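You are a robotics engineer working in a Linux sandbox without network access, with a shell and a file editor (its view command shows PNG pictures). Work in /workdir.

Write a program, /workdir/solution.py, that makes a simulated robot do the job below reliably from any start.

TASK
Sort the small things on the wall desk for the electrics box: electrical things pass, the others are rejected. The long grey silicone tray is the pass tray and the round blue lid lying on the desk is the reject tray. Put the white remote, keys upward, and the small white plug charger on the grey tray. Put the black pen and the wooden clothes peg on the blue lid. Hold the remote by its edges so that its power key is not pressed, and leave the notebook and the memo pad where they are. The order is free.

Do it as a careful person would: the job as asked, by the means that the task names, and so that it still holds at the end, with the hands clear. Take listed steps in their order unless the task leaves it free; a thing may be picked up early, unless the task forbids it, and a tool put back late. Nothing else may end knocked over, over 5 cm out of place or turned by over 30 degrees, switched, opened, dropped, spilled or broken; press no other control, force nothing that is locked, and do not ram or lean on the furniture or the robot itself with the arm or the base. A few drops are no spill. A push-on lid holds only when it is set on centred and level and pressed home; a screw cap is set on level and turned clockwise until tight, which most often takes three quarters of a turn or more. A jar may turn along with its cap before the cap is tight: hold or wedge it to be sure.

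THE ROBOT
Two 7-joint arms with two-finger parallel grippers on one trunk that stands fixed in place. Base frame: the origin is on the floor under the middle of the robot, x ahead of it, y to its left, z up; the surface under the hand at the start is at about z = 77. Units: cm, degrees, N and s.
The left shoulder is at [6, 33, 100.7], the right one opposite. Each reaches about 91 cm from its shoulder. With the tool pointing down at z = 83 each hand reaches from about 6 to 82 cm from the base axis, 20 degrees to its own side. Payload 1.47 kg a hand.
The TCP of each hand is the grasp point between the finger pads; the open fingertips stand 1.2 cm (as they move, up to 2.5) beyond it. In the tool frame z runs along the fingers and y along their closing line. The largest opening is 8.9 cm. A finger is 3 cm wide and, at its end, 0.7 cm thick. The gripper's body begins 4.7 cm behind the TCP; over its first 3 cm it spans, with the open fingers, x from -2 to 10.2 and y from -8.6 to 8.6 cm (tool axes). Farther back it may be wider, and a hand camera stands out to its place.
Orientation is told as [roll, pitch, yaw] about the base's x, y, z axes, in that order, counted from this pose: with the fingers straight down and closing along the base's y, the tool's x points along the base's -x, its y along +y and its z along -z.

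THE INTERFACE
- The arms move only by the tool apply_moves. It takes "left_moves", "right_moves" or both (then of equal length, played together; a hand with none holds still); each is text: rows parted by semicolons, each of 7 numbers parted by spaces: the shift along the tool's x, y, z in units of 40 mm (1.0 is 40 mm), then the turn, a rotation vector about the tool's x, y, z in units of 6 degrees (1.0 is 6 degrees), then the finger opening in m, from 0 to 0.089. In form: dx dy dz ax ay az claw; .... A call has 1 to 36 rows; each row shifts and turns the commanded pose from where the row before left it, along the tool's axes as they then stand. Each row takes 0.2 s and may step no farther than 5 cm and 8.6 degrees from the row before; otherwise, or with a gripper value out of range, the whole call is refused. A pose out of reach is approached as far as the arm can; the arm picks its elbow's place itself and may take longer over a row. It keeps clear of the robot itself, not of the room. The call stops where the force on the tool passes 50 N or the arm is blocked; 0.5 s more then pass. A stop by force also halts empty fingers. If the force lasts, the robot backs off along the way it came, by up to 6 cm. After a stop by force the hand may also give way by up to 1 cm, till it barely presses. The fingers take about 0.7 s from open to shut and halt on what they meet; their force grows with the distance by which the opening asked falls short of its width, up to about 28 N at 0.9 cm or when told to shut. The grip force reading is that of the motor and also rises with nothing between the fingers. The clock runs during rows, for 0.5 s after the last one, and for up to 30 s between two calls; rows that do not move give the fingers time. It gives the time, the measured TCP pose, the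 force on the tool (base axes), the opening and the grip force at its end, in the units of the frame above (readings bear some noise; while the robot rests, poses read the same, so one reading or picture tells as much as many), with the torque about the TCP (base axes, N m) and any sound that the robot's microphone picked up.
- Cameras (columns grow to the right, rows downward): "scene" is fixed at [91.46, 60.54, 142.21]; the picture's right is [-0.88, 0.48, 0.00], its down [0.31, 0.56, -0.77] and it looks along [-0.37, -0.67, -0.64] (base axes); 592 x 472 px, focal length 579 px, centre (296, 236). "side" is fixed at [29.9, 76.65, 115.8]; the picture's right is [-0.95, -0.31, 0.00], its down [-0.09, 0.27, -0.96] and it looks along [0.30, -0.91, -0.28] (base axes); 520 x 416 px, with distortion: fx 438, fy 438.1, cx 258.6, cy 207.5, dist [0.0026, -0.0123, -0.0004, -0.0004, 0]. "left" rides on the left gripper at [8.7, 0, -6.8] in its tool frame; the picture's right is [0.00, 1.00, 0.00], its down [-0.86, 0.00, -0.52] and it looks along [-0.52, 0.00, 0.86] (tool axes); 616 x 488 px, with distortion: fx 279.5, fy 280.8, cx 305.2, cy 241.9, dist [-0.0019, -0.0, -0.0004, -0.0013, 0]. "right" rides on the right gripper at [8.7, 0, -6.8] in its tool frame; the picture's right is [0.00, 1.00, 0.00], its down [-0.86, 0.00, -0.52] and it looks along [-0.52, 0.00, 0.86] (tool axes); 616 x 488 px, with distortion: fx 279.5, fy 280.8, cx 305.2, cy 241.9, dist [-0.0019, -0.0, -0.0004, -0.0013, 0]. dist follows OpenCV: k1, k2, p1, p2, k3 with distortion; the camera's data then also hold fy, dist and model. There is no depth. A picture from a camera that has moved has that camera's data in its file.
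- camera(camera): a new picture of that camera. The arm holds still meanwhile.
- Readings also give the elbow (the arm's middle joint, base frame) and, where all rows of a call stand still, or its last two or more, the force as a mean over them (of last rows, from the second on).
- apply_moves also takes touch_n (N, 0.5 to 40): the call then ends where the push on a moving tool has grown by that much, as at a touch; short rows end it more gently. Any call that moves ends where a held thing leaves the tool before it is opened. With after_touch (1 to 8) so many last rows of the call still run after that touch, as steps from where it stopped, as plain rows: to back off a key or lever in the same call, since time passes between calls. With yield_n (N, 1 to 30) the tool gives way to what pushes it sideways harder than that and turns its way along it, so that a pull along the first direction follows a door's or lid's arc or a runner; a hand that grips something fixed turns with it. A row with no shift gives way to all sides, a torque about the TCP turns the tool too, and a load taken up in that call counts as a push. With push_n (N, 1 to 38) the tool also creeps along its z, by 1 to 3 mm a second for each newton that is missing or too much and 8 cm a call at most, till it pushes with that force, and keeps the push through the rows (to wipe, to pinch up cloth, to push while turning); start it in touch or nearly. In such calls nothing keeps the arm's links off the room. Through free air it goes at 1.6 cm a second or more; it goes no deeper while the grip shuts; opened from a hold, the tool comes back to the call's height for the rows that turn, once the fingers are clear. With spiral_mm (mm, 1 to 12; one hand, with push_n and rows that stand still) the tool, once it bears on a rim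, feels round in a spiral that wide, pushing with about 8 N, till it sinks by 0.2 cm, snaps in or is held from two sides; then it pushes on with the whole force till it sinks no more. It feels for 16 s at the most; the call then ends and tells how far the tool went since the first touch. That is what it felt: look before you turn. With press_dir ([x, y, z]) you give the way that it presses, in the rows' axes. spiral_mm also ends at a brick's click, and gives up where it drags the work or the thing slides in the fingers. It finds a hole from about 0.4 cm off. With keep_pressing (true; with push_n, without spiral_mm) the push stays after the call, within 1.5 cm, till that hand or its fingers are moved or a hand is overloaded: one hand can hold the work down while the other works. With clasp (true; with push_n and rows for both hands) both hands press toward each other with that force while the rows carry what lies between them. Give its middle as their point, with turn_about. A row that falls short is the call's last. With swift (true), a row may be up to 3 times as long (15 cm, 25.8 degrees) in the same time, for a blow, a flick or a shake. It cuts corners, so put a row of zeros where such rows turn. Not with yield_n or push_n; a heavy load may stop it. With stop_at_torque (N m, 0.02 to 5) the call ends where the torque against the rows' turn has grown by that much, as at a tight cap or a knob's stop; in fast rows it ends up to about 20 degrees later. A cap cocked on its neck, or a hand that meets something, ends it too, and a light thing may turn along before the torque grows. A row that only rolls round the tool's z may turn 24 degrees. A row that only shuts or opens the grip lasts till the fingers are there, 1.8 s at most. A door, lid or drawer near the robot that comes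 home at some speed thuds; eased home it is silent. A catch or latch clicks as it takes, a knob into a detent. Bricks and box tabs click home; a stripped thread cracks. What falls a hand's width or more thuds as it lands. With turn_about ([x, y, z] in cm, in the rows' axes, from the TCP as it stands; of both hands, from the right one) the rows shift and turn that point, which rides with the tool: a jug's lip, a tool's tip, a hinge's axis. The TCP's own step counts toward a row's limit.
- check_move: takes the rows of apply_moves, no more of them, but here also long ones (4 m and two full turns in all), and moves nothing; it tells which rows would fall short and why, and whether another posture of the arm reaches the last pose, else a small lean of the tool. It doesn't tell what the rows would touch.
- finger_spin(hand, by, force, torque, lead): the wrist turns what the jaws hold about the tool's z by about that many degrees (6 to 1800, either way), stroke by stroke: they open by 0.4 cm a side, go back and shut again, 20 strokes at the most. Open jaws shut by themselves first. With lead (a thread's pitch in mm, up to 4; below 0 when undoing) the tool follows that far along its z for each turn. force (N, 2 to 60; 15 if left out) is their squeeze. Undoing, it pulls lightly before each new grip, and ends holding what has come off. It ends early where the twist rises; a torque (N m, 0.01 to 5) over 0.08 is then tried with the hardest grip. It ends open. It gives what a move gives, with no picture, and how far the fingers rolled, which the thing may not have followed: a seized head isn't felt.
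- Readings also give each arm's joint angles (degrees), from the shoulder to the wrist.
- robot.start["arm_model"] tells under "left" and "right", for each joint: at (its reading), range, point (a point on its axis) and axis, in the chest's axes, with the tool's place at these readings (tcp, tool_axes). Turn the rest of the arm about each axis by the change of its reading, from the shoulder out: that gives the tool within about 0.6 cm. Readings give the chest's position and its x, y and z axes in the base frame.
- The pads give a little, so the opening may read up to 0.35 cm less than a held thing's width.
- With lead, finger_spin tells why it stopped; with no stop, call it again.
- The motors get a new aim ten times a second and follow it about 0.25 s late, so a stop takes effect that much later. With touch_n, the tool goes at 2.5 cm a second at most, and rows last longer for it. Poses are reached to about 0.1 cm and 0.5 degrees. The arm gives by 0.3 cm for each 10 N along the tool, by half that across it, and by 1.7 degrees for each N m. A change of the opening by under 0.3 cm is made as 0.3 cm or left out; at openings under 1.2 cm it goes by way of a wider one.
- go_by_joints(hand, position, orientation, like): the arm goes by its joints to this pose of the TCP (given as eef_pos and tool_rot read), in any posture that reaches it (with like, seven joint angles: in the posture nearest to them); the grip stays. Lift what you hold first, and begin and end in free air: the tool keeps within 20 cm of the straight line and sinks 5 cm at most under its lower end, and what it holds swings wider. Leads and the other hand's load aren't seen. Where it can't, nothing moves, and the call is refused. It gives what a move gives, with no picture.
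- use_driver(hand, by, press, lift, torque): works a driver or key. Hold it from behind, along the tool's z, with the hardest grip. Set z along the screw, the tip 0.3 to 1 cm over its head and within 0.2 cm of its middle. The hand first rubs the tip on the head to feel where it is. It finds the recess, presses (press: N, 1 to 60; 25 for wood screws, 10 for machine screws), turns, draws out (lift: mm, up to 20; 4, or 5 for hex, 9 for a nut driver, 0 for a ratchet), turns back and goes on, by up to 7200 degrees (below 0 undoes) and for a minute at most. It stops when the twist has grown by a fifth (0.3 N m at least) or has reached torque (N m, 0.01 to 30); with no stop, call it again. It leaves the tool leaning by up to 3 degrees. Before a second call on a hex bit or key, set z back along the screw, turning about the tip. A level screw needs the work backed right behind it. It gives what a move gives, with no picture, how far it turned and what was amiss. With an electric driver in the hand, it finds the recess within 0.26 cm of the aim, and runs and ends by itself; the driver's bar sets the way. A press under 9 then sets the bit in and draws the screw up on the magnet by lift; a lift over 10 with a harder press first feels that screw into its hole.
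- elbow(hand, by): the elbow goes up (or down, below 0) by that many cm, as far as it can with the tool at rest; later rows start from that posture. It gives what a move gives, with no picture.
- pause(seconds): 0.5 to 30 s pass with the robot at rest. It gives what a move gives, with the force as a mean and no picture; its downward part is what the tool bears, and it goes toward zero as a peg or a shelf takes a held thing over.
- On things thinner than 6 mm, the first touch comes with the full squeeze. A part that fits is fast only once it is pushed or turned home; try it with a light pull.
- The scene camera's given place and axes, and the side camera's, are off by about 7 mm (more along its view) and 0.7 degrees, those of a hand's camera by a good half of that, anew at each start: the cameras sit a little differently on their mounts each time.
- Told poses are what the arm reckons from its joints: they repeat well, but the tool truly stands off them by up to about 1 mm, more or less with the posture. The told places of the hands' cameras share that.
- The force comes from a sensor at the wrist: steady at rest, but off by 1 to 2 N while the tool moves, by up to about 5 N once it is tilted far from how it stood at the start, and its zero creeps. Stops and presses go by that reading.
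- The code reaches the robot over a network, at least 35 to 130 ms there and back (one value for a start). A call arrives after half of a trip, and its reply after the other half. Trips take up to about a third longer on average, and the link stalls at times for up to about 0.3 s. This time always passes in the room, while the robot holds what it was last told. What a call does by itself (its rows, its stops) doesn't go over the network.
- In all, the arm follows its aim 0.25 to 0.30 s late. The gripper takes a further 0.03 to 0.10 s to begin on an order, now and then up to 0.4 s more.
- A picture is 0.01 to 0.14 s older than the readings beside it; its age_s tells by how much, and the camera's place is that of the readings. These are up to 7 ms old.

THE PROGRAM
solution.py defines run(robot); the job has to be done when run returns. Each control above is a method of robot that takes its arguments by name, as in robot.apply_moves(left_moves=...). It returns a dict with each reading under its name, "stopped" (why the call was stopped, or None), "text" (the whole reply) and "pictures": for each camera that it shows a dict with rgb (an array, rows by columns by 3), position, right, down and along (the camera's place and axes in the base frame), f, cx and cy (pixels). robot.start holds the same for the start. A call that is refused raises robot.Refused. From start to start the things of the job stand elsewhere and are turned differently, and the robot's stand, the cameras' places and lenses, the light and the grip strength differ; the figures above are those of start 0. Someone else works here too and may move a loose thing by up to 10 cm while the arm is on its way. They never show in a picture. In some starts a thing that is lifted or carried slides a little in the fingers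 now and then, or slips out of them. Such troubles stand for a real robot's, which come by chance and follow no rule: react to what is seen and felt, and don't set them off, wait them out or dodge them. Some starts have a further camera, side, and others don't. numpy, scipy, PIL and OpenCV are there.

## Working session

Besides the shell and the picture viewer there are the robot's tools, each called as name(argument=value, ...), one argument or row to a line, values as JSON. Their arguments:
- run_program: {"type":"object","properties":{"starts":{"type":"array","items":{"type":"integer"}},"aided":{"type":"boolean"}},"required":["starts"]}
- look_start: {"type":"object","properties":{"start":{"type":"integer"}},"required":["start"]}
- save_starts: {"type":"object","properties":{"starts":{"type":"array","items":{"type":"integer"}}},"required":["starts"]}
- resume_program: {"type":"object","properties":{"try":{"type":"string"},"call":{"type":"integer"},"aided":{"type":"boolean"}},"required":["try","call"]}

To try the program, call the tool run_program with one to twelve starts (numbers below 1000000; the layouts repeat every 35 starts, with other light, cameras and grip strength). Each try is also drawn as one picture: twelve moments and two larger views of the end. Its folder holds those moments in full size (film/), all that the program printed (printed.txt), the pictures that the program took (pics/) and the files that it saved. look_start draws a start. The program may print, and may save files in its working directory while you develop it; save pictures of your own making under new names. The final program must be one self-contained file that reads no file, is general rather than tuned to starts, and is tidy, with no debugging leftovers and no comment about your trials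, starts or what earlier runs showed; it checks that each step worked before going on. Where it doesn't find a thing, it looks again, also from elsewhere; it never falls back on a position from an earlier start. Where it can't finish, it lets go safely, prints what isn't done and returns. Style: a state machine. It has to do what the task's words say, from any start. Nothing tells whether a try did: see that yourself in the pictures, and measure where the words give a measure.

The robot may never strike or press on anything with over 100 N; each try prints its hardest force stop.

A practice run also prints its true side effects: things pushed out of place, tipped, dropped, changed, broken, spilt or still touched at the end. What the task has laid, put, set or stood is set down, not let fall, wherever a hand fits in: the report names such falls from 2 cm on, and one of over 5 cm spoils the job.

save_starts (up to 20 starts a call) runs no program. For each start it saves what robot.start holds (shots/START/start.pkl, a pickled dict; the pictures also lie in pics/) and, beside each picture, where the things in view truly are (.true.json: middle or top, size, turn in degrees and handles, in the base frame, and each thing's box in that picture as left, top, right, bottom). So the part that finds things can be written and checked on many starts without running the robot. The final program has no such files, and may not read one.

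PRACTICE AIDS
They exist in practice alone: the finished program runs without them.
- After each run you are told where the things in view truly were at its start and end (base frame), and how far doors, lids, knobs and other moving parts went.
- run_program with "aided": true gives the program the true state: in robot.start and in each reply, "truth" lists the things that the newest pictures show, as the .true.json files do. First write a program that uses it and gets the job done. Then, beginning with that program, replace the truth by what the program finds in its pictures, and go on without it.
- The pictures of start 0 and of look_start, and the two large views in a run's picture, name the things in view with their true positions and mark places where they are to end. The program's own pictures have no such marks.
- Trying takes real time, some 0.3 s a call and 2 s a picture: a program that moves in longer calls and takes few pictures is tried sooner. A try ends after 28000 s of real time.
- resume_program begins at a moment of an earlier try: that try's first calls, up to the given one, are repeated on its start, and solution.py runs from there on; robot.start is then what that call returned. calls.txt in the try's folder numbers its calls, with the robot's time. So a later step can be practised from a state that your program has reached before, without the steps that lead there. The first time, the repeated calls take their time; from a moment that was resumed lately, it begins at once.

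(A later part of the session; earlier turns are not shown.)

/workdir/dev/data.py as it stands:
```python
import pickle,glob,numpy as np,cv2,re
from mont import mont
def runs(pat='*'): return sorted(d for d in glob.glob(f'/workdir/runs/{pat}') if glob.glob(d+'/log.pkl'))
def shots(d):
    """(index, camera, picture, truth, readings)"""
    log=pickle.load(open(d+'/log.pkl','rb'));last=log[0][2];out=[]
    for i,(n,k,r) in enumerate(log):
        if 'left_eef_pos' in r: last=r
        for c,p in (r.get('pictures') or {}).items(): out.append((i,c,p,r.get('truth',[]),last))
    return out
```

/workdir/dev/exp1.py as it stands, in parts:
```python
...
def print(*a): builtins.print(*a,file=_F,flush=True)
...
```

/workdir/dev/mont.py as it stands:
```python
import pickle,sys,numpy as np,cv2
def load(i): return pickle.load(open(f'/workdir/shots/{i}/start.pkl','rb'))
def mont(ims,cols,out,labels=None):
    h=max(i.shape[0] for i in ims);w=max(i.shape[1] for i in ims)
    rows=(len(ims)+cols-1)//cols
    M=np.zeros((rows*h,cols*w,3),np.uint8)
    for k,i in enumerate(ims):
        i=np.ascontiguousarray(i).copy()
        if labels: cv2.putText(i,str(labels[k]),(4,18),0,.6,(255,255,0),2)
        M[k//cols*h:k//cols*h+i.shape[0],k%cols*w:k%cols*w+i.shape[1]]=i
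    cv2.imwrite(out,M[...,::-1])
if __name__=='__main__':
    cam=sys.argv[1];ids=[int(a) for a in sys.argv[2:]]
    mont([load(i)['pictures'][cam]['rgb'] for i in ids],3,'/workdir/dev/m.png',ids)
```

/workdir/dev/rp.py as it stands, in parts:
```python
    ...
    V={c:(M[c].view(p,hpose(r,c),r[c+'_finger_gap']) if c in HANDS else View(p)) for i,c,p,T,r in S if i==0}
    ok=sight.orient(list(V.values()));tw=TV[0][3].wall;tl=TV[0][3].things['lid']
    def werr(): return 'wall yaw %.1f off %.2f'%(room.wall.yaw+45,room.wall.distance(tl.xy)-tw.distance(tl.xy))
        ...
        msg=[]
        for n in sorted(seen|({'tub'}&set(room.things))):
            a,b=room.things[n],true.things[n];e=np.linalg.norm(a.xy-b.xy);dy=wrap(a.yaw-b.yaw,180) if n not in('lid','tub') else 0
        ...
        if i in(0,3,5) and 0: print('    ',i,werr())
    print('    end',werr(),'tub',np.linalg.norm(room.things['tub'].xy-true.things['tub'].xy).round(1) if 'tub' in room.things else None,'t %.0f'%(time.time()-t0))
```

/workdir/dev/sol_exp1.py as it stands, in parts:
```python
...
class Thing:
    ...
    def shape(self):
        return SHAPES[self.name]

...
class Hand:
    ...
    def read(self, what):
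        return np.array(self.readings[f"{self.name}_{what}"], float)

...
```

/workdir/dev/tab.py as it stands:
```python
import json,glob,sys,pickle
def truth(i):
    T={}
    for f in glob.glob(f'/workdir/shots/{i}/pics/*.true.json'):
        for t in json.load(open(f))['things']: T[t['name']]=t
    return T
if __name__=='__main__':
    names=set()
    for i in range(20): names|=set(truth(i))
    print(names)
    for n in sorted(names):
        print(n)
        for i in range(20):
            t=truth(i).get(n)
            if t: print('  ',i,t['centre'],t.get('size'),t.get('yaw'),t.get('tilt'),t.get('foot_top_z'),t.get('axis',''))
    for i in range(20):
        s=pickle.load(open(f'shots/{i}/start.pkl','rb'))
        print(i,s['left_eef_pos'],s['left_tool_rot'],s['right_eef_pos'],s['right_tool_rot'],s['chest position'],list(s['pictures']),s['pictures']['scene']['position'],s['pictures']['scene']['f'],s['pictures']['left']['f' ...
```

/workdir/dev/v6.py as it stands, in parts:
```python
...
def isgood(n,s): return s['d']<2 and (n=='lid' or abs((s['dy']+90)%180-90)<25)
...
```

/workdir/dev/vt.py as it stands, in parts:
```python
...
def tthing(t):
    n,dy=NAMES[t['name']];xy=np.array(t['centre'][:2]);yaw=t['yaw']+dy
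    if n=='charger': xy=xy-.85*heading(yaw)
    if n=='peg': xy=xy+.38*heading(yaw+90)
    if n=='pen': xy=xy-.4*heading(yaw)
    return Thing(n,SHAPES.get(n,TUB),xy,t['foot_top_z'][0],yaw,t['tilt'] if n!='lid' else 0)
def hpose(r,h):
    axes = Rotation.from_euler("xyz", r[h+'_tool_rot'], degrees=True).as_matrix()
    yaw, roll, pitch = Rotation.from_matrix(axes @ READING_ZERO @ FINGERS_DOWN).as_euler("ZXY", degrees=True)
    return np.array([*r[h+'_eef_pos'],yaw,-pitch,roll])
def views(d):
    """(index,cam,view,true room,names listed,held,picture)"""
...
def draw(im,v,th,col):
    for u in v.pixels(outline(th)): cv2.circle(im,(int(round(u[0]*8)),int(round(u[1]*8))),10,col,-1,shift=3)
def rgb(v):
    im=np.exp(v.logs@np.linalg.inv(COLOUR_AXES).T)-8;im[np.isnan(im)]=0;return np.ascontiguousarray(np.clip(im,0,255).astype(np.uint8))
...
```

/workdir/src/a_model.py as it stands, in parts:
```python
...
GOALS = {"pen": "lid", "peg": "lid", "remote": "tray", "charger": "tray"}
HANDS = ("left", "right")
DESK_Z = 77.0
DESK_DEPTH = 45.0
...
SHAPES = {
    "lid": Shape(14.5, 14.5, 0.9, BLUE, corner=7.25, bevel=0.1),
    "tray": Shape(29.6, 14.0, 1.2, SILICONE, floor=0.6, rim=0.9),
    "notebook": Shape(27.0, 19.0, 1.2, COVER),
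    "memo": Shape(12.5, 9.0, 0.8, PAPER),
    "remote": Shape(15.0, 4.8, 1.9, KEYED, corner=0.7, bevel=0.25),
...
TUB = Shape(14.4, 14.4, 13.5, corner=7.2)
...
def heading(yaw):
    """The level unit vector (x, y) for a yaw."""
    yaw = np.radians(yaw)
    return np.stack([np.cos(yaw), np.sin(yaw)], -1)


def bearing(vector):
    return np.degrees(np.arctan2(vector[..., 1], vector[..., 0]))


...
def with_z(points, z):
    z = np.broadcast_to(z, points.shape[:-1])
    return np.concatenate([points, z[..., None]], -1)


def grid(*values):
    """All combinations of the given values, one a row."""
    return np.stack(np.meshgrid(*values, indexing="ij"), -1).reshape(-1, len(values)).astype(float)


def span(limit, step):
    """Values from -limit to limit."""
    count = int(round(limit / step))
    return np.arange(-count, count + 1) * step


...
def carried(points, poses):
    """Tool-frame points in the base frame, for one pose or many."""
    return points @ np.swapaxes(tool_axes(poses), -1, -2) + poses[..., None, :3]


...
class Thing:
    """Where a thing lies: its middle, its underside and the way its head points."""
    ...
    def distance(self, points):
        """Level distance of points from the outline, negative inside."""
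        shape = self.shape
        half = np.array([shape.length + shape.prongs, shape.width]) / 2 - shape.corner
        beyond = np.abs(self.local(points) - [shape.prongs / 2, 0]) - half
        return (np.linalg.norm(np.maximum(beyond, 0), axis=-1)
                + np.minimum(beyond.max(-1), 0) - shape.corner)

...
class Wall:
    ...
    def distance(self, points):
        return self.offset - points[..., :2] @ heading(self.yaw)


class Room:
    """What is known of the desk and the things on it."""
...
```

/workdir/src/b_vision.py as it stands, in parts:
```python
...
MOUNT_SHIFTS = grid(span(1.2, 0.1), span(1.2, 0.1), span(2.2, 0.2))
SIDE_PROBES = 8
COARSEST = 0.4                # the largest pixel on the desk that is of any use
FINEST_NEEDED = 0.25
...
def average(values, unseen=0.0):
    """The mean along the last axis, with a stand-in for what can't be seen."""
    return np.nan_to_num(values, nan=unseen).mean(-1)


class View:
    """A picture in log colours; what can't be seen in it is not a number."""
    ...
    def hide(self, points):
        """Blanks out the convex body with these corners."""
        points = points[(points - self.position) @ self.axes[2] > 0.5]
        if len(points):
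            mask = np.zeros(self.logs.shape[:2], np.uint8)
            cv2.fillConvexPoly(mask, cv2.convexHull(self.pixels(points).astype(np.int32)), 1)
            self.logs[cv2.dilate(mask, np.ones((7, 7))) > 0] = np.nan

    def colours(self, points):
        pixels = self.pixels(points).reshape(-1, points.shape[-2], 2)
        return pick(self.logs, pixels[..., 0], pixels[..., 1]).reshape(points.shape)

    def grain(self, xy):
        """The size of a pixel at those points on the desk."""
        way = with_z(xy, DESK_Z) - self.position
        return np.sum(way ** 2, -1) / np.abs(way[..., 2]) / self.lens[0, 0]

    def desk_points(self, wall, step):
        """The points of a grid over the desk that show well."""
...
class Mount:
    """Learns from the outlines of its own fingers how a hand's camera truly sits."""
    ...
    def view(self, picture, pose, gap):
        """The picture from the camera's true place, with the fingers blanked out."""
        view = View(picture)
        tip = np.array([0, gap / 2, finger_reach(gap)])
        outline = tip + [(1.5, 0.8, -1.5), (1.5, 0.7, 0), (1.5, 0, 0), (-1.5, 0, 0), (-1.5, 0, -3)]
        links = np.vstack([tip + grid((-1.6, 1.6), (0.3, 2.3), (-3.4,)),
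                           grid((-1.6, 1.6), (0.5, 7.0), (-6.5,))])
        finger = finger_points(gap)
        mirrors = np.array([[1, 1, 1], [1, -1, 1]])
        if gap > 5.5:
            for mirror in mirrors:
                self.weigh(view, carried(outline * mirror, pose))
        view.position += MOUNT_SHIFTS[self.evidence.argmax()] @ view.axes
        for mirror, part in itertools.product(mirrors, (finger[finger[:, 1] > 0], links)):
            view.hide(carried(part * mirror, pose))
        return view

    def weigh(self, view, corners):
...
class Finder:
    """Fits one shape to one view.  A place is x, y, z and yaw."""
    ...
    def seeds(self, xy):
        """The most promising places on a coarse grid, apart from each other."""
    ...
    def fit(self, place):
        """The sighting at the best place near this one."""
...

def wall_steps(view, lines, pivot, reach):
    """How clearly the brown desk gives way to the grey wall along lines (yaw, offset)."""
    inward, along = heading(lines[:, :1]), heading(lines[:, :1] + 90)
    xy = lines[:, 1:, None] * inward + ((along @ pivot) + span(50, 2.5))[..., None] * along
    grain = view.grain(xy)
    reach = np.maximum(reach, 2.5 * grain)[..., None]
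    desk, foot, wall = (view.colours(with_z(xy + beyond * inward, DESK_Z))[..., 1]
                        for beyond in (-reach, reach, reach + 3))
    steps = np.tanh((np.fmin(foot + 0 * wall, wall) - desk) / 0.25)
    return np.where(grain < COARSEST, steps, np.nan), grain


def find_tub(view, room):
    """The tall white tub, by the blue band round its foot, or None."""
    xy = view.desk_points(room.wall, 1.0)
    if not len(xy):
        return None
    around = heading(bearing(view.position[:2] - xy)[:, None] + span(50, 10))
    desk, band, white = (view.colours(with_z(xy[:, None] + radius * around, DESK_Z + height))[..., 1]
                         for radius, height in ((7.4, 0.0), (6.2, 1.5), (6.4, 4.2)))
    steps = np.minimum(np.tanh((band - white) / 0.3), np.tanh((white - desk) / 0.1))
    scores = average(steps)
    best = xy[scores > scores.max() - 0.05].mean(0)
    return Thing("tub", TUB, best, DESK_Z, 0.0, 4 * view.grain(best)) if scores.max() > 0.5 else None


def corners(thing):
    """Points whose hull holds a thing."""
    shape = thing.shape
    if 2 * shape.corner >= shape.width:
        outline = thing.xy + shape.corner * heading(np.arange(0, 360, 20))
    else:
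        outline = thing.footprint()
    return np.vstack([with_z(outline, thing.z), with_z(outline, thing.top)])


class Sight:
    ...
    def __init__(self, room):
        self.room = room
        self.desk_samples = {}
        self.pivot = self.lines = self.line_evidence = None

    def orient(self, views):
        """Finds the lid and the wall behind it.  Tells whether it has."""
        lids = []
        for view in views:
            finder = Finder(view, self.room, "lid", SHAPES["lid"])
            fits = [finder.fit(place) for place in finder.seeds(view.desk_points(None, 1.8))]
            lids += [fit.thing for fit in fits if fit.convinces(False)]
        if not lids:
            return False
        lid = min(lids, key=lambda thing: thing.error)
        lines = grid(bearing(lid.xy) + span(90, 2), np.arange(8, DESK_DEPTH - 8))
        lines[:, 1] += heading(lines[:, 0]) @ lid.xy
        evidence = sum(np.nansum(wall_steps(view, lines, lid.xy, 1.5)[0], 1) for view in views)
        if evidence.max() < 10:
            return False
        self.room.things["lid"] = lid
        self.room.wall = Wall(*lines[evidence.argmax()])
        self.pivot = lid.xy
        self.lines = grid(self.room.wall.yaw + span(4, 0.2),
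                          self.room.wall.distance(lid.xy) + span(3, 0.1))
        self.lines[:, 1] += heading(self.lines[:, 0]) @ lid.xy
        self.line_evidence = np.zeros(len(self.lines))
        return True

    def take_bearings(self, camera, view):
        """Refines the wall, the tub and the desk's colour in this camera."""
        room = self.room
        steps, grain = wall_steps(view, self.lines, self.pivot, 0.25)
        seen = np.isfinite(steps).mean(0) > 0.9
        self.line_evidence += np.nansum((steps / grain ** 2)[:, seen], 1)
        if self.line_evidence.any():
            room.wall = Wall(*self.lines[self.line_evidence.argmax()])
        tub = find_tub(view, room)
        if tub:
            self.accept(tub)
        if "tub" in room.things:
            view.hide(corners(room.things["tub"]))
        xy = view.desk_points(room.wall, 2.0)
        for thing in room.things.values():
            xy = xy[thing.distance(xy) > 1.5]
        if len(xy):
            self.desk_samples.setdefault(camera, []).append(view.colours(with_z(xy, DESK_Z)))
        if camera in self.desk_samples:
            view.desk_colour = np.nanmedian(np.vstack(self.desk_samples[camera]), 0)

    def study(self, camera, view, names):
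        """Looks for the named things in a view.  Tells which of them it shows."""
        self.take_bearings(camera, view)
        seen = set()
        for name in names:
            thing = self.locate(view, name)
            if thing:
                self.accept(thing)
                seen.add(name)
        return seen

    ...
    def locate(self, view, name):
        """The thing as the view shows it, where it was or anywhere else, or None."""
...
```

```bash
cd /workdir/dev; cat > t2.py <<'E'
from vt import *
import tab,os
from mont import load
np.set_printoptions(precision=2,suppress=True,linewidth=200)
os.chdir('/workdir')
for i in range(20):
    s=load(i);T=tab.truth(i);tl=tthing(T['blue tub lid']);out=[]
    for c,p in s['pictures'].items():
        v=Mount().view(p,hpose(s,c),s[c+'_finger_gap']) if c in HANDS else View(p)
        F=Finder(v,Room(),'lid',SHAPES['lid']);f=[F.fit(q) for q in F.seeds(v.desk_points(None,1.8))]
        tr=[x for x in f if np.linalg.norm(x.thing.xy-tl.xy)<3.5];fa=[x for x in f if np.linalg.norm(x.thing.xy-tl.xy)>=5 and x.shown>.7]
        b=max(tr,key=lambda x:x.merit) if tr else None;w=max(fa,key=lambda x:x.merit) if fa else None
        out.append('%s g%.2f '%(c[:2],v.grain(tl.xy))+('T %.2f %.2f %.2f'%(b.outline,b.faintest,b.shown) if b else 'T -             ')+(' F %.2f %.2f'%(w.outline,w.faintest) if w else ''))
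    print(i,' | '.join(out))
E
python t2.py; python - <<'E'
import sys;sys.path.insert(0,'/workdir/dev')
from v6 import *
for n in ('memo','notebook','tray'):
  print(n)
  for r in R:
    if r['n']==n and r['i'] in (3,):
        g=[s for s in r['f'] if isgood(n,s)];b=[s for s in r['f'] if not isgood(n,s) and s['sh']>.7]
        f=lambda L:np.round([max(L,key=lambda s:s['k'])[k] for k in ('e','w','sh')],2) if L else None
        print('  ',r['run'][-8:],f(g),f(b))
E
```

```text
0 sc g0.26 T 0.98 0.95 1.00 F 0.49 0.22 | ri g0.26 T 0.96 0.93 1.00 F 0.23 0.14 | le g0.35 T 0.98 0.98 0.69 F 0.33 0.03 | si g0.63 T -              F 0.30 -0.00
1 sc g0.27 T 0.98 0.96 1.00 F 0.38 0.21 | ri g0.34 T 0.98 0.97 1.00 F 0.38 0.08 | le g0.43 T -              F 0.32 0.17 | si g0.63 T -              F 0.41 0.20
2 sc g0.28 T 0.97 0.95 1.00 F 0.42 0.19 | ri g0.26 T 0.92 0.82 0.59 F 0.27 0.16 | le g0.36 T -              F 0.31 0.08 | si g0.68 T -             
3 sc g0.34 T 0.98 0.97 1.00 F 0.34 0.02 | ri g0.26 T 0.96 0.92 1.00 F 0.24 0.14 | le g0.35 T -              F 0.41 0.16 | si g0.92 T -              F 0.29 0.11
4 sc g0.36 T 0.98 0.97 1.00 F 0.38 0.12 | ri g0.27 T 0.96 0.93 0.75 F 0.27 0.16 | le g0.37 T -              F 0.43 0.19 | si g0.43 T 0.97 0.95 1.00 F 0.37 0.03
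5 sc g0.29 T -              F 0.37 0.22 | ri g0.37 T 0.98 0.97 1.00 F 0.39 0.13 | le g0.43 T -              F 0.37 0.17 | si g0.35 T 0.98 0.95 1.00 F 0.28 0.12
6 sc g0.23 T 0.97 0.94 1.00 F 0.35 0.02 | ri g0.25 T 0.95 0.92 0.78 F 0.24 0.14 | le g0.30 T -              F 0.31 0.00 | si g0.91 T -             
7 sc g0.28 T 0.97 0.92 1.00 F 0.49 0.20 | ri g0.22 T 0.96 0.95 0.75 F 0.22 0.14 | le g0.40 T -              F 0.29 0.24 | si g0.88 T -              F 0.25 0.02
8 sc g0.30 T 0.98 0.98 1.00 F 0.49 0.22 | ri g0.27 T 0.96 0.91 0.94 F 0.29 0.15 | le g0.36 T 0.99 0.99 0.38 F 0.33 0.10 | si g0.91 T -             
9 sc g0.26 T 0.95 0.89 1.00 F 0.32 0.16 | ri g0.26 T 0.94 0.89 1.00 F 0.24 0.17 | le g0.32 T 0.97 0.97 0.69 F 0.30 0.20 | si g0.63 T -              F 0.22 -0.01
10 sc g0.25 T 0.98 0.97 1.00 F 0.49 0.24 | ri g0.18 T 0.97 0.94 0.91 | le g0.36 T 0.99 0.99 0.38 F 0.30 0.11 | si g0.62 T -              F 0.25 0.20
11 sc g0.34 T 0.98 0.97 1.00 F 0.46 0.05 | ri g0.23 T 0.97 0.95 1.00 F 0.25 0.15 | le g0.31 T 0.98 0.98 0.59 F 0.32 0.05 | si g0.64 T -              F 0.20 0.04
12 sc g0.30 T -              F 0.39 0.06 | ri g0.30 T 0.98 0.97 1.00 F 0.26 0.17 | le g0.37 T 0.97 0.96 0.56 F 0.34 0.15 | si g0.37 T 0.99 0.99 1.00 F 0.28 0.02
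13 sc g0.34 T -              F 0.23 0.04 | ri g0.33 T 0.98 0.96 1.00 F 0.24 0.15 | le g0.44 T -              F 0.36 0.15 | si g0.50 T -              F 0.31 0.10
14 sc g0.24 T 0.93 0.85 1.00 F 0.41 0.19 | ri g0.27 T 0.90 0.81 0.66 F 0.25 0.14 | le g0.40 T -              F 0.29 0.17 | si g0.59 T -              F 0.21 -0.01
15 sc g0.31 T 0.97 0.96 1.00 F 0.41 0.19 | ri g0.38 T 0.98 0.97 1.00 F 0.27 0.15 | le g0.50 T -              F 0.39 0.20 | si g0.88 T -              F 0.24 -0.00
16 sc g0.31 T -              F 0.47 0.19 | ri g0.31 T 0.95 0.90 0.91 F 0.29 0.12 | le g0.41 T -              F 0.38 0.01 | si g0.69 T -              F 0.27 0.10
17 sc g0.32 T -              F 0.27 -0.02 | ri g0.26 T 0.97 0.93 1.00 F 0.22 0.16 | le g0.36 T 0.98 0.98 0.38 F 0.30 0.17 | si g0.50 T -              F 0.29 0.03
18 sc g0.27 T 0.97 0.94 1.00 F 0.44 0.09 | ri g0.26 T 0.95 0.91 0.88 F 0.25 0.17 | le g0.31 T -              F 0.35 0.07 | si g0.82 T -              F 0.24 -0.00
19 sc g0.25 T 0.96 0.93 1.00 F 0.40 0.20 | ri g0.27 T 0.95 0.91 1.00 F 0.25 0.16 | le g0.37 T -              F 0.30 0.01 | si g0.47 T -              F 0.17 0.03
memo
   4_start0 [0.86 0.76 1.  ] [0.44 0.25 1.  ]
   _start17 [0.86 0.73 1.  ] [0.39 0.3  1.  ]
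   5_start6 [0.82 0.72 1.  ] [0.49 0.05 1.  ]
   _start11 [0.88 0.72 1.  ] [ 0.48 -0.01  1.  ]
   7_start3 [0.88 0.79 1.  ] [0.56 0.37 0.78]
   7_start7 [0.81 0.72 1.  ] [0.42 0.1  1.  ]
   7_start9 [0.82 0.46 1.  ] [0.59 0.25 1.  ]
   _start10 [0.81 0.55 1.  ] [0.43 0.1  1.  ]
   5_start4 [0.87 0.73 1.  ] [0.5  0.12 1.  ]
   7_start1 [0.64 0.31 1.  ] [0.4  0.12 1.  ]
   7_start2 [0.71 0.5  1.  ] [0.5  0.34 0.75]
   7_start5 [0.77 0.37 1.  ] [0.46 0.39 1.  ]
   7_start8 [0.77 0.6  1.  ] [0.45 0.11 1.  ]
notebook
   4_start0 [0.83 0.69 0.84] [0.55 0.   0.75]
   _start17 [0.78 0.41 0.91] [0.53 0.05 0.78]
   5_start6 [0.69 0.13 0.94] [0.49 0.03 0.81]
   _start11 [0.81 0.68 0.94] [ 0.51 -0.01  0.78]
   7_start3 [0.7  0.12 0.91] [0.55 0.11 0.81]
   7_start7 [0.78 0.48 0.94] [0.54 0.07 0.84]
   7_start9 [0.72 0.27 0.94] [ 0.51 -0.04  0.81]
   _start10 [0.74 0.33 0.94] [0.53 0.05 0.84]
   5_start4 [0.78 0.47 0.88] [ 0.55 -0.    0.81]
   7_start1 [0.75 0.45 0.91] [0.49 0.08 0.81]
   7_start2 [0.8  0.6  0.84] [0.47 0.05 0.84]
   7_start5 [0.79 0.65 0.94] [0.48 0.   0.78]
   7_start8 [0.72 0.12 0.91] [0.51 0.05 0.81]
tray
   4_start0 [0.89 0.8  0.91] [0.44 0.07 0.91]
   _start17 [0.81 0.5  0.88] [0.48 0.02 0.72]
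   5_start6 [0.81 0.44 0.91] [0.47 0.04 0.78]
   _start11 [0.77 0.39 0.91] [ 0.38 -0.03  0.94]
   7_start3 [0.92 0.86 0.91] [0.36 0.1  0.94]
   7_start7 [0.85 0.42 0.81] [0.47 0.02 0.78]
   7_start9 [0.77 0.4  0.91] [0.39 0.04 0.97]
   _start10 [0.8  0.46 0.91] [0.39 0.06 1.  ]
   5_start4 [0.87 0.67 0.88] [0.4  0.04 0.97]
   7_start1 [0.68 0.05 0.88] [0.38 0.03 1.  ]
   7_start2 [0.79 0.44 0.88] [0.4  0.07 0.94]
   7_start5 [0.73 0.51 0.88] [0.39 0.07 1.  ]
   7_start8 [0.8  0.41 0.88] [0.38 0.05 0.91]
```

```bash
cd /workdir/dev; cat > t3.py <<'E'
from vt import *
np.set_printoptions(precision=2,suppress=True,linewidth=200)
def tub(view,room):
    xy = view.desk_points(room.wall, 1.0)
    around = heading(bearing(view.position[:2] - xy)[:, None] + span(50, 10))
    desk, band, white, high = (view.colours(with_z(xy[:, None] + radius * around, DESK_Z + height))[..., 1]-view.desk_colour[1]
                         for radius, height in ((7.4, 0.0), (6.2, 1.5), (6.4, 4.2),(6.7,11)))
    steps = np.min([np.tanh((band - white) / 0.3), np.tanh((white - desk) / 0.1),np.tanh((band - high) / 0.3),(1.1-band)/.2],0)
    return xy,average(steps),desk,band,white,high
for d in runs():
    for i,c,v,room,listed,held,p in views(d):
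        if c not in HANDS or v.desk_colour is None or held: continue
        xy,s,*C=tub(v,room)
        near=np.linalg.norm(xy-room.things['tub'].xy,axis=1)<5 if 'tub' in room.things else np.zeros(len(xy),bool)
        for lab,m in (('T',near),('F',~near)):
            if m.any() and s[m].max()>.35:
                k=np.flatnonzero(m)[s[m].argmax()]
                print(lab,d[-8:],i,c,'%.2f'%s[k],np.array([np.nanmedian(x[k]) for x in C]),(xy[k]-room.things['tub' if lab=='T' else 'lid'].xy),'g%.2f'%v.grain(xy[k]))
E
python t3.py 2>/dev/null | sort | head -70
cat > t4.py <<'E'
from vt import *
import tab,os
from mont import load
os.chdir('/workdir')
for i in range(20):
    s=load(i);T=tab.truth(i);tl=tthing(T['blue tub lid']);out=[]
    lines = grid(bearing(tl.xy) + span(90, 2), np.arange(8, DESK_DEPTH - 8));lines[:, 1] += heading(lines[:, 0]) @ tl.xy
    E={}
    for c,p in s['pictures'].items():
        v=Mount().view(p,hpose(s,c),s[c+'_finger_gap']) if c in HANDS else View(p)
        E[c]=np.nansum(wall_steps(v,lines,tl.xy,1.5)[0],1)
    tot=sum(E.values());k=tot.argmax();other=np.abs(lines[:,0]+45)>15
    print(i,lines[k].round(1),'%.1f'%tot[k],{c:round(float(e[k]),1) for c,e in E.items()},'other %.1f'%tot[other].max())
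E
python t4.py
```

```text
T 4_start0 5 left 0.71 [0.04 0.67 0.29 0.26] [-0.24  0.33] g0.20
T _start10 5 left 0.66 [0.07 0.77 0.3  0.29] [-0.37  0.17] g0.24
0 [-44.1  69.9] 33.1 {'scene': 20.4, 'right': 12.6, 'left': 0.0, 'side': 0.0} other 10.4
1 [-44.7  75.7] 30.6 {'scene': 22.7, 'right': 7.9, 'left': 0.0, 'side': 0.0} other 11.4
2 [-44.1  70.9] 32.3 {'scene': 21.9, 'right': 10.4, 'left': 0.0, 'side': 0.0} other 10.2
3 [-46.   70.3] 19.4 {'scene': 10.3, 'right': 9.1, 'left': 0.0, 'side': 0.0} other 9.6
4 [-44.2  69.1] 29.3 {'scene': 14.9, 'right': 6.7, 'left': 0.0, 'side': 7.6} other 10.9
5 [-46.9  69.8] 33.7 {'scene': 20.5, 'right': 5.1, 'left': 0.0, 'side': 8.1} other 13.1
6 [-45.5  54.1] 45.9 {'scene': 24.9, 'right': 16.5, 'left': 4.4, 'side': 0.0} other 12.2
7 [-45.2  66.4] 36.8 {'scene': 25.1, 'right': 11.7, 'left': 0.0, 'side': 0.0} other 10.8
8 [-85.8  42.8] 6.6 {'scene': -0.5, 'right': 7.0, 'left': 0.0, 'side': 0.0} other 6.6
9 [-44.8  65.1] 34.3 {'scene': 25.9, 'right': 8.4, 'left': 0.0, 'side': 0.0} other 10.6
10 [-46.1  68.4] 33.4 {'scene': 20.9, 'right': 12.4, 'left': 0.0, 'side': 0.0} other 11.4
11 [-44.3  61.1] 30.0 {'scene': 14.9, 'right': 15.1, 'left': 0.0, 'side': 0.0} other 10.6
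12 [-46.2  74.1] 29.3 {'scene': 20.1, 'right': 5.9, 'left': 0.0, 'side': 3.2} other 12.9
13 [-45.9  75.7] 14.2 {'scene': 10.3, 'right': 3.9, 'left': 0.0, 'side': 0.0} other 6.5
14 [-53.   66.1] 13.0 {'scene': 5.7, 'right': 7.4, 'left': 0.0, 'side': 0.0} other 10.1
15 [-47.3  73.4] 25.3 {'scene': 20.6, 'right': 4.6, 'left': 0.0, 'side': 0.0} other 8.8
16 [-44.5  74.9] 22.7 {'scene': 16.0, 'right': 6.6, 'left': 0.0, 'side': 0.0} other 12.6
17 [-43.9  66.4] 23.7 {'scene': 14.7, 'right': 9.0, 'left': 0.0, 'side': 0.0} other 8.6
18 [-44.   65.3] 35.5 {'scene': 24.2, 'right': 11.4, 'left': 0.0, 'side': 0.0} other 11.4
19 [-46.7  65.2] 19.8 {'scene': 13.3, 'right': 6.5, 'left': 0.0, 'side': 0.0} other 9.8
```

```bash
cd /workdir/dev; sed -i 's/return np.where(grain < COARSEST, steps, np.nan), grain/return np.where(grain < 1.0, steps, np.nan), grain/' ../src/b_vision.py; python t4.py; sed -i 's/        xy,s,\*C=tub(v,room)/        if not len(v.desk_points(room.wall,1.0)): continue\n        xy,s,*C=tub(v,room)/' t3.py; python -W ignore t3.py 2>&1 | sort | head -70
```

```text
0 [-46.1  68.4] 70.4 {'scene': 19.7, 'right': 21.3, 'left': 10.8, 'side': 18.5} other 18.3
1 [-44.7  74.7] 74.6 {'scene': 23.7, 'right': 20.3, 'left': 13.4, 'side': 17.2} other 16.8
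2 [-44.1  70.9] 58.0 {'scene': 25.1, 'right': 18.4, 'left': 13.6, 'side': 1.0} other 16.0
3 [-44.   71.8] 53.2 {'scene': 11.9, 'right': 23.0, 'left': 18.4, 'side': 0.0} other 16.0
4 [-44.2  70.1] 83.7 {'scene': 26.6, 'right': 17.1, 'left': 17.3, 'side': 22.8} other 16.8
5 [-44.9  70.6] 76.3 {'scene': 21.2, 'right': 21.2, 'left': 10.7, 'side': 23.2} other 17.9
6 [-45.5  55.1] 70.3 {'scene': 27.4, 'right': 22.4, 'left': 11.2, 'side': 9.3} other 12.5
7 [-43.2  68. ] 52.0 {'scene': 24.1, 'right': 9.7, 'left': 8.8, 'side': 9.4} other 12.3
8 [ 0.2 84.6] 4.5 {'scene': -2.4, 'right': 2.6, 'left': 2.1, 'side': 2.2} other 4.5
9 [-44.8  66.1] 70.4 {'scene': 26.1, 'right': 14.2, 'left': 11.2, 'side': 18.8} other 14.0
10 [-46.1  68.4] 59.3 {'scene': 20.0, 'right': 12.4, 'left': 14.4, 'side': 12.4} other 18.7
11 [-44.3  61.1] 67.0 {'scene': 21.9, 'right': 21.8, 'left': 9.5, 'side': 13.9} other 22.2
12 [-44.2  75.6] 61.0 {'scene': 20.3, 'right': 18.7, 'left': 9.7, 'side': 12.3} other 23.5
13 [-43.9  77.3] 58.0 {'scene': 20.5, 'right': 17.2, 'left': 8.2, 'side': 12.2} other 14.5
14 [-43.   73.1] 23.1 {'scene': 5.6, 'right': 3.5, 'left': 8.6, 'side': 5.4} other 16.1
15 [-47.3  73.4] 54.7 {'scene': 23.9, 'right': 18.8, 'left': 6.9, 'side': 5.2} other 18.4
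16 [-46.5  73.3] 56.1 {'scene': 18.0, 'right': 16.6, 'left': 10.4, 'side': 11.1} other 15.2
17 [-43.9  67.4] 58.4 {'scene': 18.5, 'right': 20.5, 'left': 16.4, 'side': 3.0} other 17.5
18 [-46.   64.7] 62.6 {'scene': 21.3, 'right': 22.6, 'left': 10.8, 'side': 7.8} other 20.6
19 [-44.7  66.8] 45.4 {'scene': 13.7, 'right': 15.1, 'left': 8.2, 'side': 8.4} other 17.8
F 5_start4 3 left 0.36 [-0.02  0.56  0.36  0.09] [-0.92  0.23] g0.14
T 4_start0 5 left 0.71 [0.04 0.67 0.29 0.26] [-0.24  0.33] g0.20
T 5_start4 5 left 0.68 [0.09 0.6  0.27 0.24] [0.31 0.37] g0.19
T 7_start1 5 left 0.78 [0.11 0.62 0.27 0.24] [0.51 0.08] g0.20
T 7_start2 5 left 0.76 [0.08 0.69 0.31 0.23] [ 0.01 -0.2 ] g0.18
T 7_start3 5 left 0.88 [0.12 0.79 0.33 0.29] [-0.46 -0.17] g0.20
T 7_start5 5 left 0.58 [0.05 0.63 0.31 0.27] [ 0.93 -0.36] g0.18
T 7_start8 5 left 0.75 [-0.01  0.61  0.16  0.18] [0.04 0.21] g0.20
T 7_start9 5 left 0.57 [0.04 0.45 0.22 0.17] [ 0.16 -0.35] g0.16
T _start10 5 left 0.66 [0.07 0.77 0.3  0.29] [-0.37  0.17] g0.24
T _start11 5 left 0.52 [0.14 0.56 0.36 0.35] [0.25 0.54] g0.17
T _start11 61 left 0.69 [0.11 0.81 0.36 0.41] [0.76 0.6 ] g0.14
```

```bash
cd /workdir/dev; python - <<'E'
from mont import *
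ims=[];lab=[]
for i in (8,14,7):
    s=load(i)
    for c in ('scene','right','left'):
        ims.append(cv2.resize(s['pictures'][c]['rgb'],None,fx=.8,fy=.8,interpolation=cv2.INTER_AREA));lab.append(f'{i} {c}')
mont(ims,3,'m.png',lab)
E
```

```text
(no output)
```

View /workdir/dev/m.png

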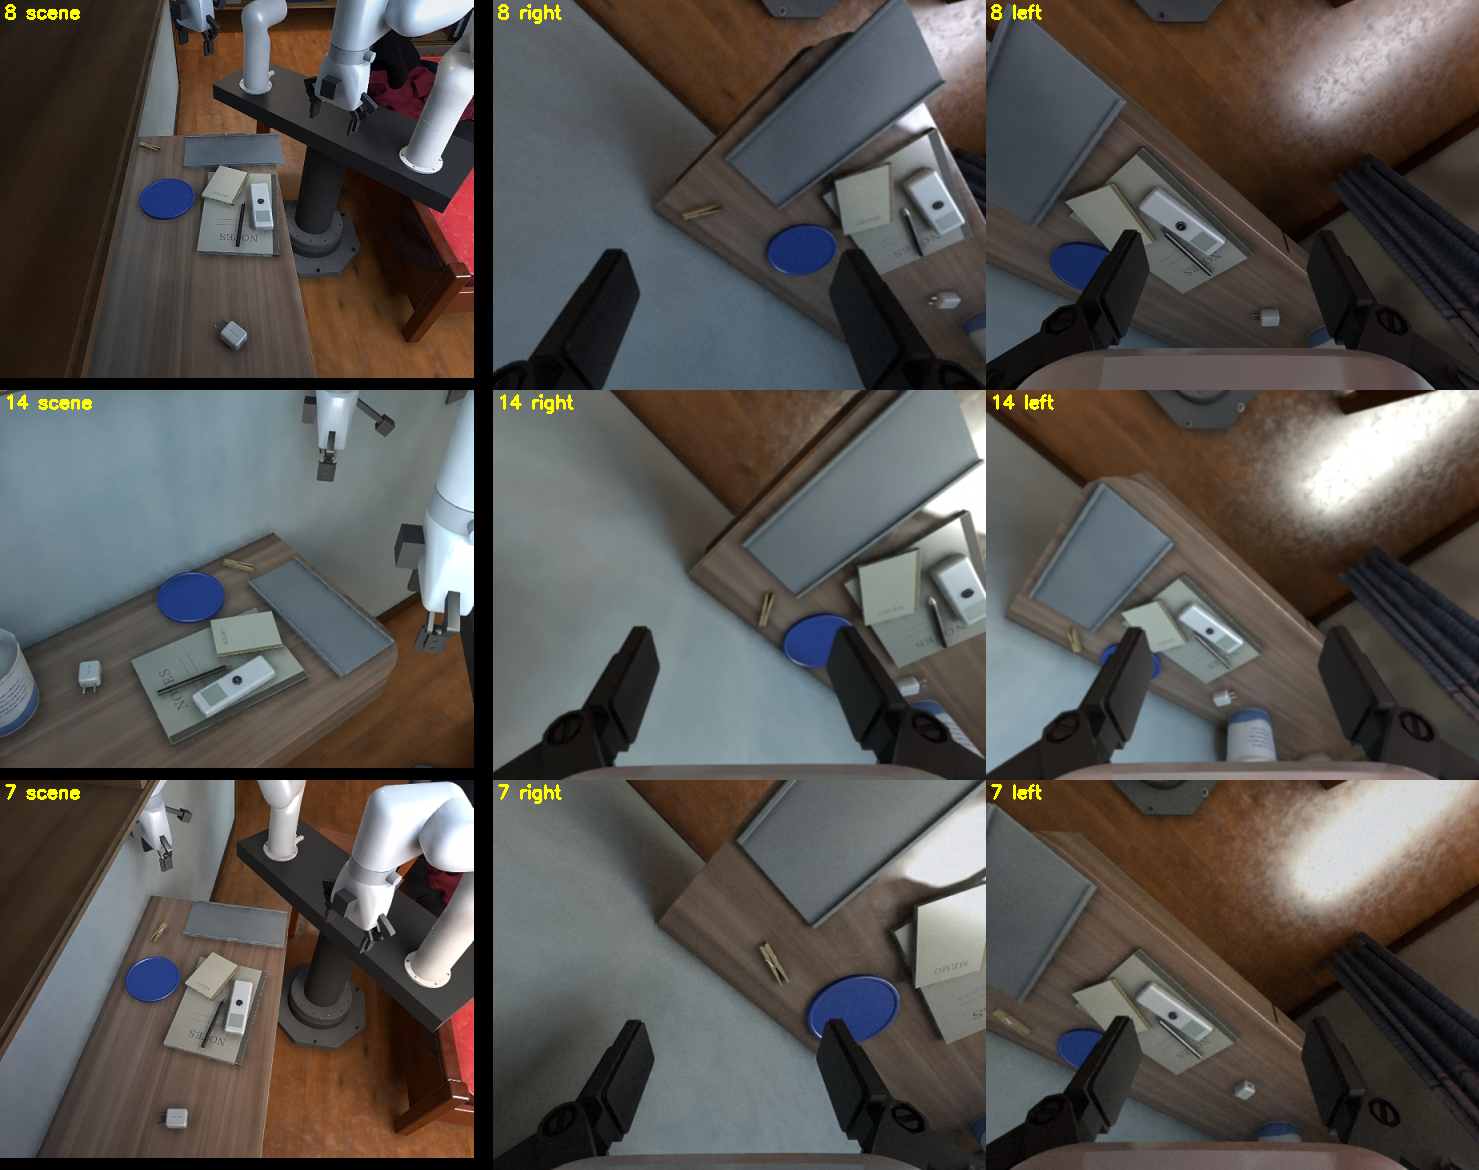

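```bash
cd /workdir/dev; python - <<'E'
from mont import *
for i in range(20):
    s=load(i)
    for c in ('left',):
        p=s['pictures'][c];im=cv2.GaussianBlur(p['rgb'].astype(np.float32),(0,0),1);h=im.shape[0];cx=int(p['cx'])
        col=im[:,cx-20:cx+20].mean(1);d=np.abs(col[2:]-col[:-2]).sum(1);lo=int(p['cy']+.7*p['fy']);k=lo+d[lo:].argmax()+1
        print(i,im.shape,round(p['fy']),'edge at %.2f'%((k-p['cy'])/p['fy']),'max %.2f'%((h-p['cy'])/p['fy']),round(float(d[k-1])),end=' | ' if i%2==0 else '\n')
E
cd ../src; python - <<'E'
s=open('b_vision.py').read()
a=s.index('def wall_steps');b=s.index('def corners')
s=s[:a]+'''def wall_steps(view, lines, pivot, reach):
    """How clearly the brown desk gives way to the grey wall at points along each of
    the lines (yaw, offset), and the grain there."""
    inward, along = heading(lines[:, :1]), heading(lines[:, :1] + 90)
    xy = lines[:, 1:, None] * inward + (along @ pivot + span(50, 2.5))[..., None] * along
    grain = view.grain(xy)
    reach = np.clip(2.5 * grain, reach, 2.0)[..., None]
    desk, foot, wall = (view.colours(with_z(xy + beyond * inward, DESK_Z))[..., 1]
                        for beyond in (-reach, reach, reach + 3))
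    steps = np.tanh((np.minimum(foot, wall) - desk) / 0.25)
    return np.where(grain < 1.0, np.maximum(steps, -0.2), np.nan), grain


def find_tub(view, room):
    """The tall white tub, by the blue band round its foot, or None."""
    xy = view.desk_points(room.wall, 1.0)
    xy = xy[room.things["lid"].distance(xy) > 0]
    if not len(xy):
        return None
    around = heading(bearing(view.position[:2] - xy)[:, None] + span(50, 10))
    desk, band, low, high = (view.colours(with_z(xy[:, None] + radius * around, DESK_Z + z))[..., 1]
                             for radius, z in ((7.4, 0), (6.2, 1.5), (6.4, 4.2), (6.6, 8)))
    scores = average(np.tanh(np.minimum((band - np.fmax(low, high)) / 0.3, (low - desk) / 0.1)))
    if scores.max() < 0.42:
        return None
    middle = xy[scores > scores.max() - 0.05].mean(0)
    return Thing("tub", TUB, middle, DESK_Z, 0.0, 4 * view.grain(middle))


'''+s[b:]
s=s.replace('''    def orient(self, views):
        """Finds the lid and the wall behind it.  Tells whether it has."""
        lids = []
        for view in views:''','''    def orient(self, views, fixed_views):
        """Finds the lid, and in the hands' views the wall behind it.  Tells whether it has."""
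        lids = []
        for view in views + fixed_views:''').replace("np.arange(8, DESK_DEPTH - 8)","np.arange(6, DESK_DEPTH - 8)")
s=s.replace('''            view.hide(carried(part * mirror, pose))
''','''            view.hide(carried(part * mirror, pose))
        view.logs[int(view.lens[1, 2] + HOUSING_SLOPE * view.lens[1, 1]):] = np.nan
''').replace("SIDE_PROBES = 8\n","HOUSING_SLOPE = 0.8           # from there down a hand's camera sees its own housing\nSIDE_PROBES = 8\n")
open('b_vision.py','w').write(s)
E
cd ../dev; sed -i "s/sight.orient(list(V.values()))/sight.orient([V[c] for c in V if c in HANDS],[V[c] for c in V if c not in HANDS])/" rp.py
sed -i "s/for n in sorted(seen|({'tub'}&set(room.things))):/for n in sorted(seen|({'tub'}\&set(room.things)\&set(true.things))):/; s/if 'tub' in room.things else None/if 'tub' in room.things and 'tub' in true.things else ('tub' in room.things,'tub' in true.things)/" rp.py
sed -i "s/np.arange(8, DESK/np.arange(6, DESK/; s/    for c,p in s\['pictures'\].items():/    for c,p in [(c,s['pictures'][c]) for c in HANDS]:/" t4.py; python t4.py
(python rp.py 0 > o0.txt 2>&1 & python rp.py 1 > o1.txt 2>&1; wait); cat o0.txt o1.txt
```

```text
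0 (488, 616, 3) 281 edge at 0.87 max 0.88 20 | 1 (488, 616, 3) 281 edge at 0.83 max 0.88 103
2 (488, 616, 3) 281 edge at 0.84 max 0.88 11 | 3 (488, 616, 3) 281 edge at 0.74 max 0.88 6
4 (488, 616, 3) 281 edge at 0.86 max 0.88 16 | 5 (488, 616, 3) 281 edge at 0.75 max 0.88 52
6 (488, 616, 3) 281 edge at 0.78 max 0.88 42 | 7 (488, 616, 3) 281 edge at 0.79 max 0.88 59
8 (488, 616, 3) 281 edge at 0.72 max 0.88 48 | 9 (488, 616, 3) 281 edge at 0.72 max 0.88 30
10 (488, 616, 3) 281 edge at 0.81 max 0.88 7 | 11 (488, 616, 3) 281 edge at 0.80 max 0.88 56
12 (488, 616, 3) 281 edge at 0.78 max 0.88 33 | 13 (488, 616, 3) 281 edge at 0.86 max 0.88 40
14 (488, 616, 3) 281 edge at 0.84 max 0.88 89 | 15 (488, 616, 3) 281 edge at 0.83 max 0.88 92
16 (488, 616, 3) 281 edge at 0.73 max 0.88 69 | 17 (488, 616, 3) 281 edge at 0.84 max 0.88 43
18 (488, 616, 3) 281 edge at 0.80 max 0.88 16 | 19 (488, 616, 3) 281 edge at 0.83 max 0.88 14
0 [-46.1  69.4] 36.8 {'left': 10.1, 'right': 26.6} other 9.0
1 [-44.7  75.7] 39.5 {'left': 14.3, 'right': 25.2} other 10.0
2 [-46.1  68.4] 34.6 {'left': 14.3, 'right': 20.3} other 10.5
3 [-46.   69.3] 42.9 {'left': 17.9, 'right': 24.9} other 9.3
4 [-46.2  68.6] 37.4 {'left': 18.6, 'right': 18.8} other 10.8
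5 [-44.9  70.6] 32.0 {'left': 10.9, 'right': 21.1} other 8.9
6 [-43.5  56.9] 36.5 {'left': 14.6, 'right': 21.9} other 10.0
7 [-45.2  64.4] 25.2 {'left': 14.6, 'right': 10.6} other 8.3
8 [-43.8  71.7] 26.5 {'left': 5.3, 'right': 21.2} other 9.3
9 [-44.8  65.1] 26.5 {'left': 11.5, 'right': 15.0} other 8.6
10 [-44.1  69.9] 27.7 {'left': 13.8, 'right': 13.9} other 9.3
11 [-44.3  61.1] 34.5 {'left': 10.7, 'right': 23.8} other 9.8
12 [-44.2  76.6] 31.9 {'left': 12.8, 'right': 19.1} other 11.5
13 [-43.9  76.3] 33.1 {'left': 13.1, 'right': 20.0} other 11.6
14 [-45.   70.7] 22.8 {'left': 14.9, 'right': 7.8} other 9.7
15 [-43.3  77. ] 25.2 {'left': 9.2, 'right': 16.1} other 10.0
16 [-44.5  75.9] 29.1 {'left': 11.6, 'right': 17.5} other 9.3
17 [-43.9  66.4] 36.7 {'left': 17.2, 'right': 19.5} other 9.7
18 [-46.   63.7] 33.4 {'left': 10.4, 'right': 23.0} other 10.6
19 [-44.7  65.8] 31.9 {'left': 14.9, 'right': 17.0} other 8.5
s/004_start0 True lid 0.51 wall yaw 0.5 off -0.22
    end wall yaw -0.5 off -0.21 tub 0.3 t 17
/005_start17 True lid 0.23 wall yaw 1.0 off -0.04
     3 left ['miss memo 0.13']
     19 right ['miss memo 0.14']
    end wall yaw -0.0 off 0.16 tub (True, False) t 17
s/005_start6 True lid 0.12 wall yaw 1.6 off -0.19
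     5 left ['BAD pen 0.6 -10']
    end wall yaw -0.2 off 0.01 tub 0.5 t 14
/007_start11 True lid 0.23 wall yaw 0.7 off 0.04
    end wall yaw 0.1 off -0.06 tub 0.5 t 21
s/007_start3 True lid 0.83 wall yaw 0.8 off -0.14
    end wall yaw 0.4 off -0.04 tub 0.5 t 17
s/007_start7 True lid 1.16 wall yaw -0.3 off -0.87
    end wall yaw 0.3 off -0.08 tub 0.3 t 15
s/007_start9 True lid 0.83 wall yaw -0.3 off -0.76
    end wall yaw 0.1 off -0.17 tub 0.4 t 10
/005_start10 True lid 0.34 wall yaw 0.7 off -1.48
     3 left ['BAD charger 0.6 -12', 'miss remote 0.17', 'miss memo 0.13']
     43 right ['miss peg 0.07']
     72 left ['BAD charger 1.1 -13', 'BAD remote 0.9 -12']
    end wall yaw 0.1 off -0.08 tub 0.4 t 18
s/005_start4 True lid 1.26 wall yaw -0.5 off -1.38
     35 left ['BAD notebook 1.0 0']
     60 right ['miss memo 0.11']
    end wall yaw 0.1 off 0.12 tub 0.2 t 20
s/007_start1 True lid 0.92 wall yaw 0.6 off -0.13
     3 left ['miss memo 0.13']
    end wall yaw -0.2 off -0.13 tub 0.5 t 21
s/007_start2 True lid 0.66 wall yaw 0.9 off -0.86
    end wall yaw -0.3 off -0.07 tub 0.2 t 12
s/007_start5 True lid 1.11 wall yaw 0.9 off 0.40
    end wall yaw 0.1 off -0.12 tub 0.3 t 17
s/007_start8 True lid 0.77 wall yaw -1.4 off -0.51
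    end wall yaw -0.0 off -0.13 tub 0.7 t 18
```

```bash
cd /workdir/src; python - <<'E'
s=open('b_vision.py').read()
s=s.replace("HOUSING_SLOPE = 0.8 ","HOUSING_SLOPE = 0.72")
a=s.index("        xy = view.desk_points(room.wall, 2.0)\n        for thing");b=s.index("    def study")
s=s[:a]+'''        xy = view.desk_points(room.wall, 2.0)
        if len(xy):
            samples = np.hstack([xy, view.colours(with_z(xy, DESK_Z))])
            self.samples[camera] = np.vstack([self.samples[camera], samples])

    def desk_colour(self, camera):
        """The colour of the bare desk in a camera's pictures, or None."""
        samples = self.samples[camera]
        for thing in self.room.things.values():
            samples = samples[thing.distance(samples) > 1.5]
        return np.nanmedian(samples[:, 2:], 0) if len(samples) > 20 else None

'''+s[b:]
s=s.replace("self.desk_samples = {}","self.samples = {name: np.empty((0, 5)) for name in HANDS}")
s=s.replace("            thing = self.locate(view, name)\n","            view.desk_colour = self.desk_colour(camera)\n            thing = self.locate(view, name)\n")
s=s.replace("Refines the wall, the tub and the desk's colour in this camera.","Refines the wall and the tub, and samples the desk's colour.")
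open('b_vision.py','w').write(s)
E
cd ../dev; (python rp.py 0 '005*' > o0.txt 2>&1 & python rp.py 1 '00[57]_start1*' > o1.txt 2>&1; wait); cat o0.txt o1.txt
cat > t5.py <<'E'
from vt import *
ims=[]
for d,want in (('005_start10',(43,72,3)),('005_start6',(5,)),('005_start17',(3,5))):
    for i,c,v,room,listed,held,p in views('/workdir/runs/'+d):
        if i in want:
            im=cv2.addWeighted(rgb(v),.6,p['rgb'],.6,0)
            for n in listed:
                if n in GOALS: draw(im,v,room.things[n],(0,255,0))
            ims.append(im)
mont(ims,3,'m.png')
E
python t5.py
```

```text
/005_start10 True lid 0.34 wall yaw 0.7 off -1.48
     43 right ['miss peg 0.07']
     72 left ['BAD remote 0.9 -12']
    end wall yaw 0.1 off -0.08 tub 0.4 t 19
s/005_start4 True lid 1.26 wall yaw -0.5 off -1.38
     3 left ['BAD remote 0.3 6']
     35 left ['BAD notebook 1.0 0']
     60 right ['miss memo 0.11']
    end wall yaw 0.1 off 0.12 tub 0.2 t 20
/005_start17 True lid 0.23 wall yaw 1.0 off -0.04
     21 right ['BAD pen 4.7 6']
     60 left ['miss tray 0.09']
    end wall yaw -0.0 off 0.16 tub (True, False) t 18
/007_start11 True lid 0.23 wall yaw 0.7 off 0.04
    end wall yaw 0.1 off -0.06 tub 0.5 t 21
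```

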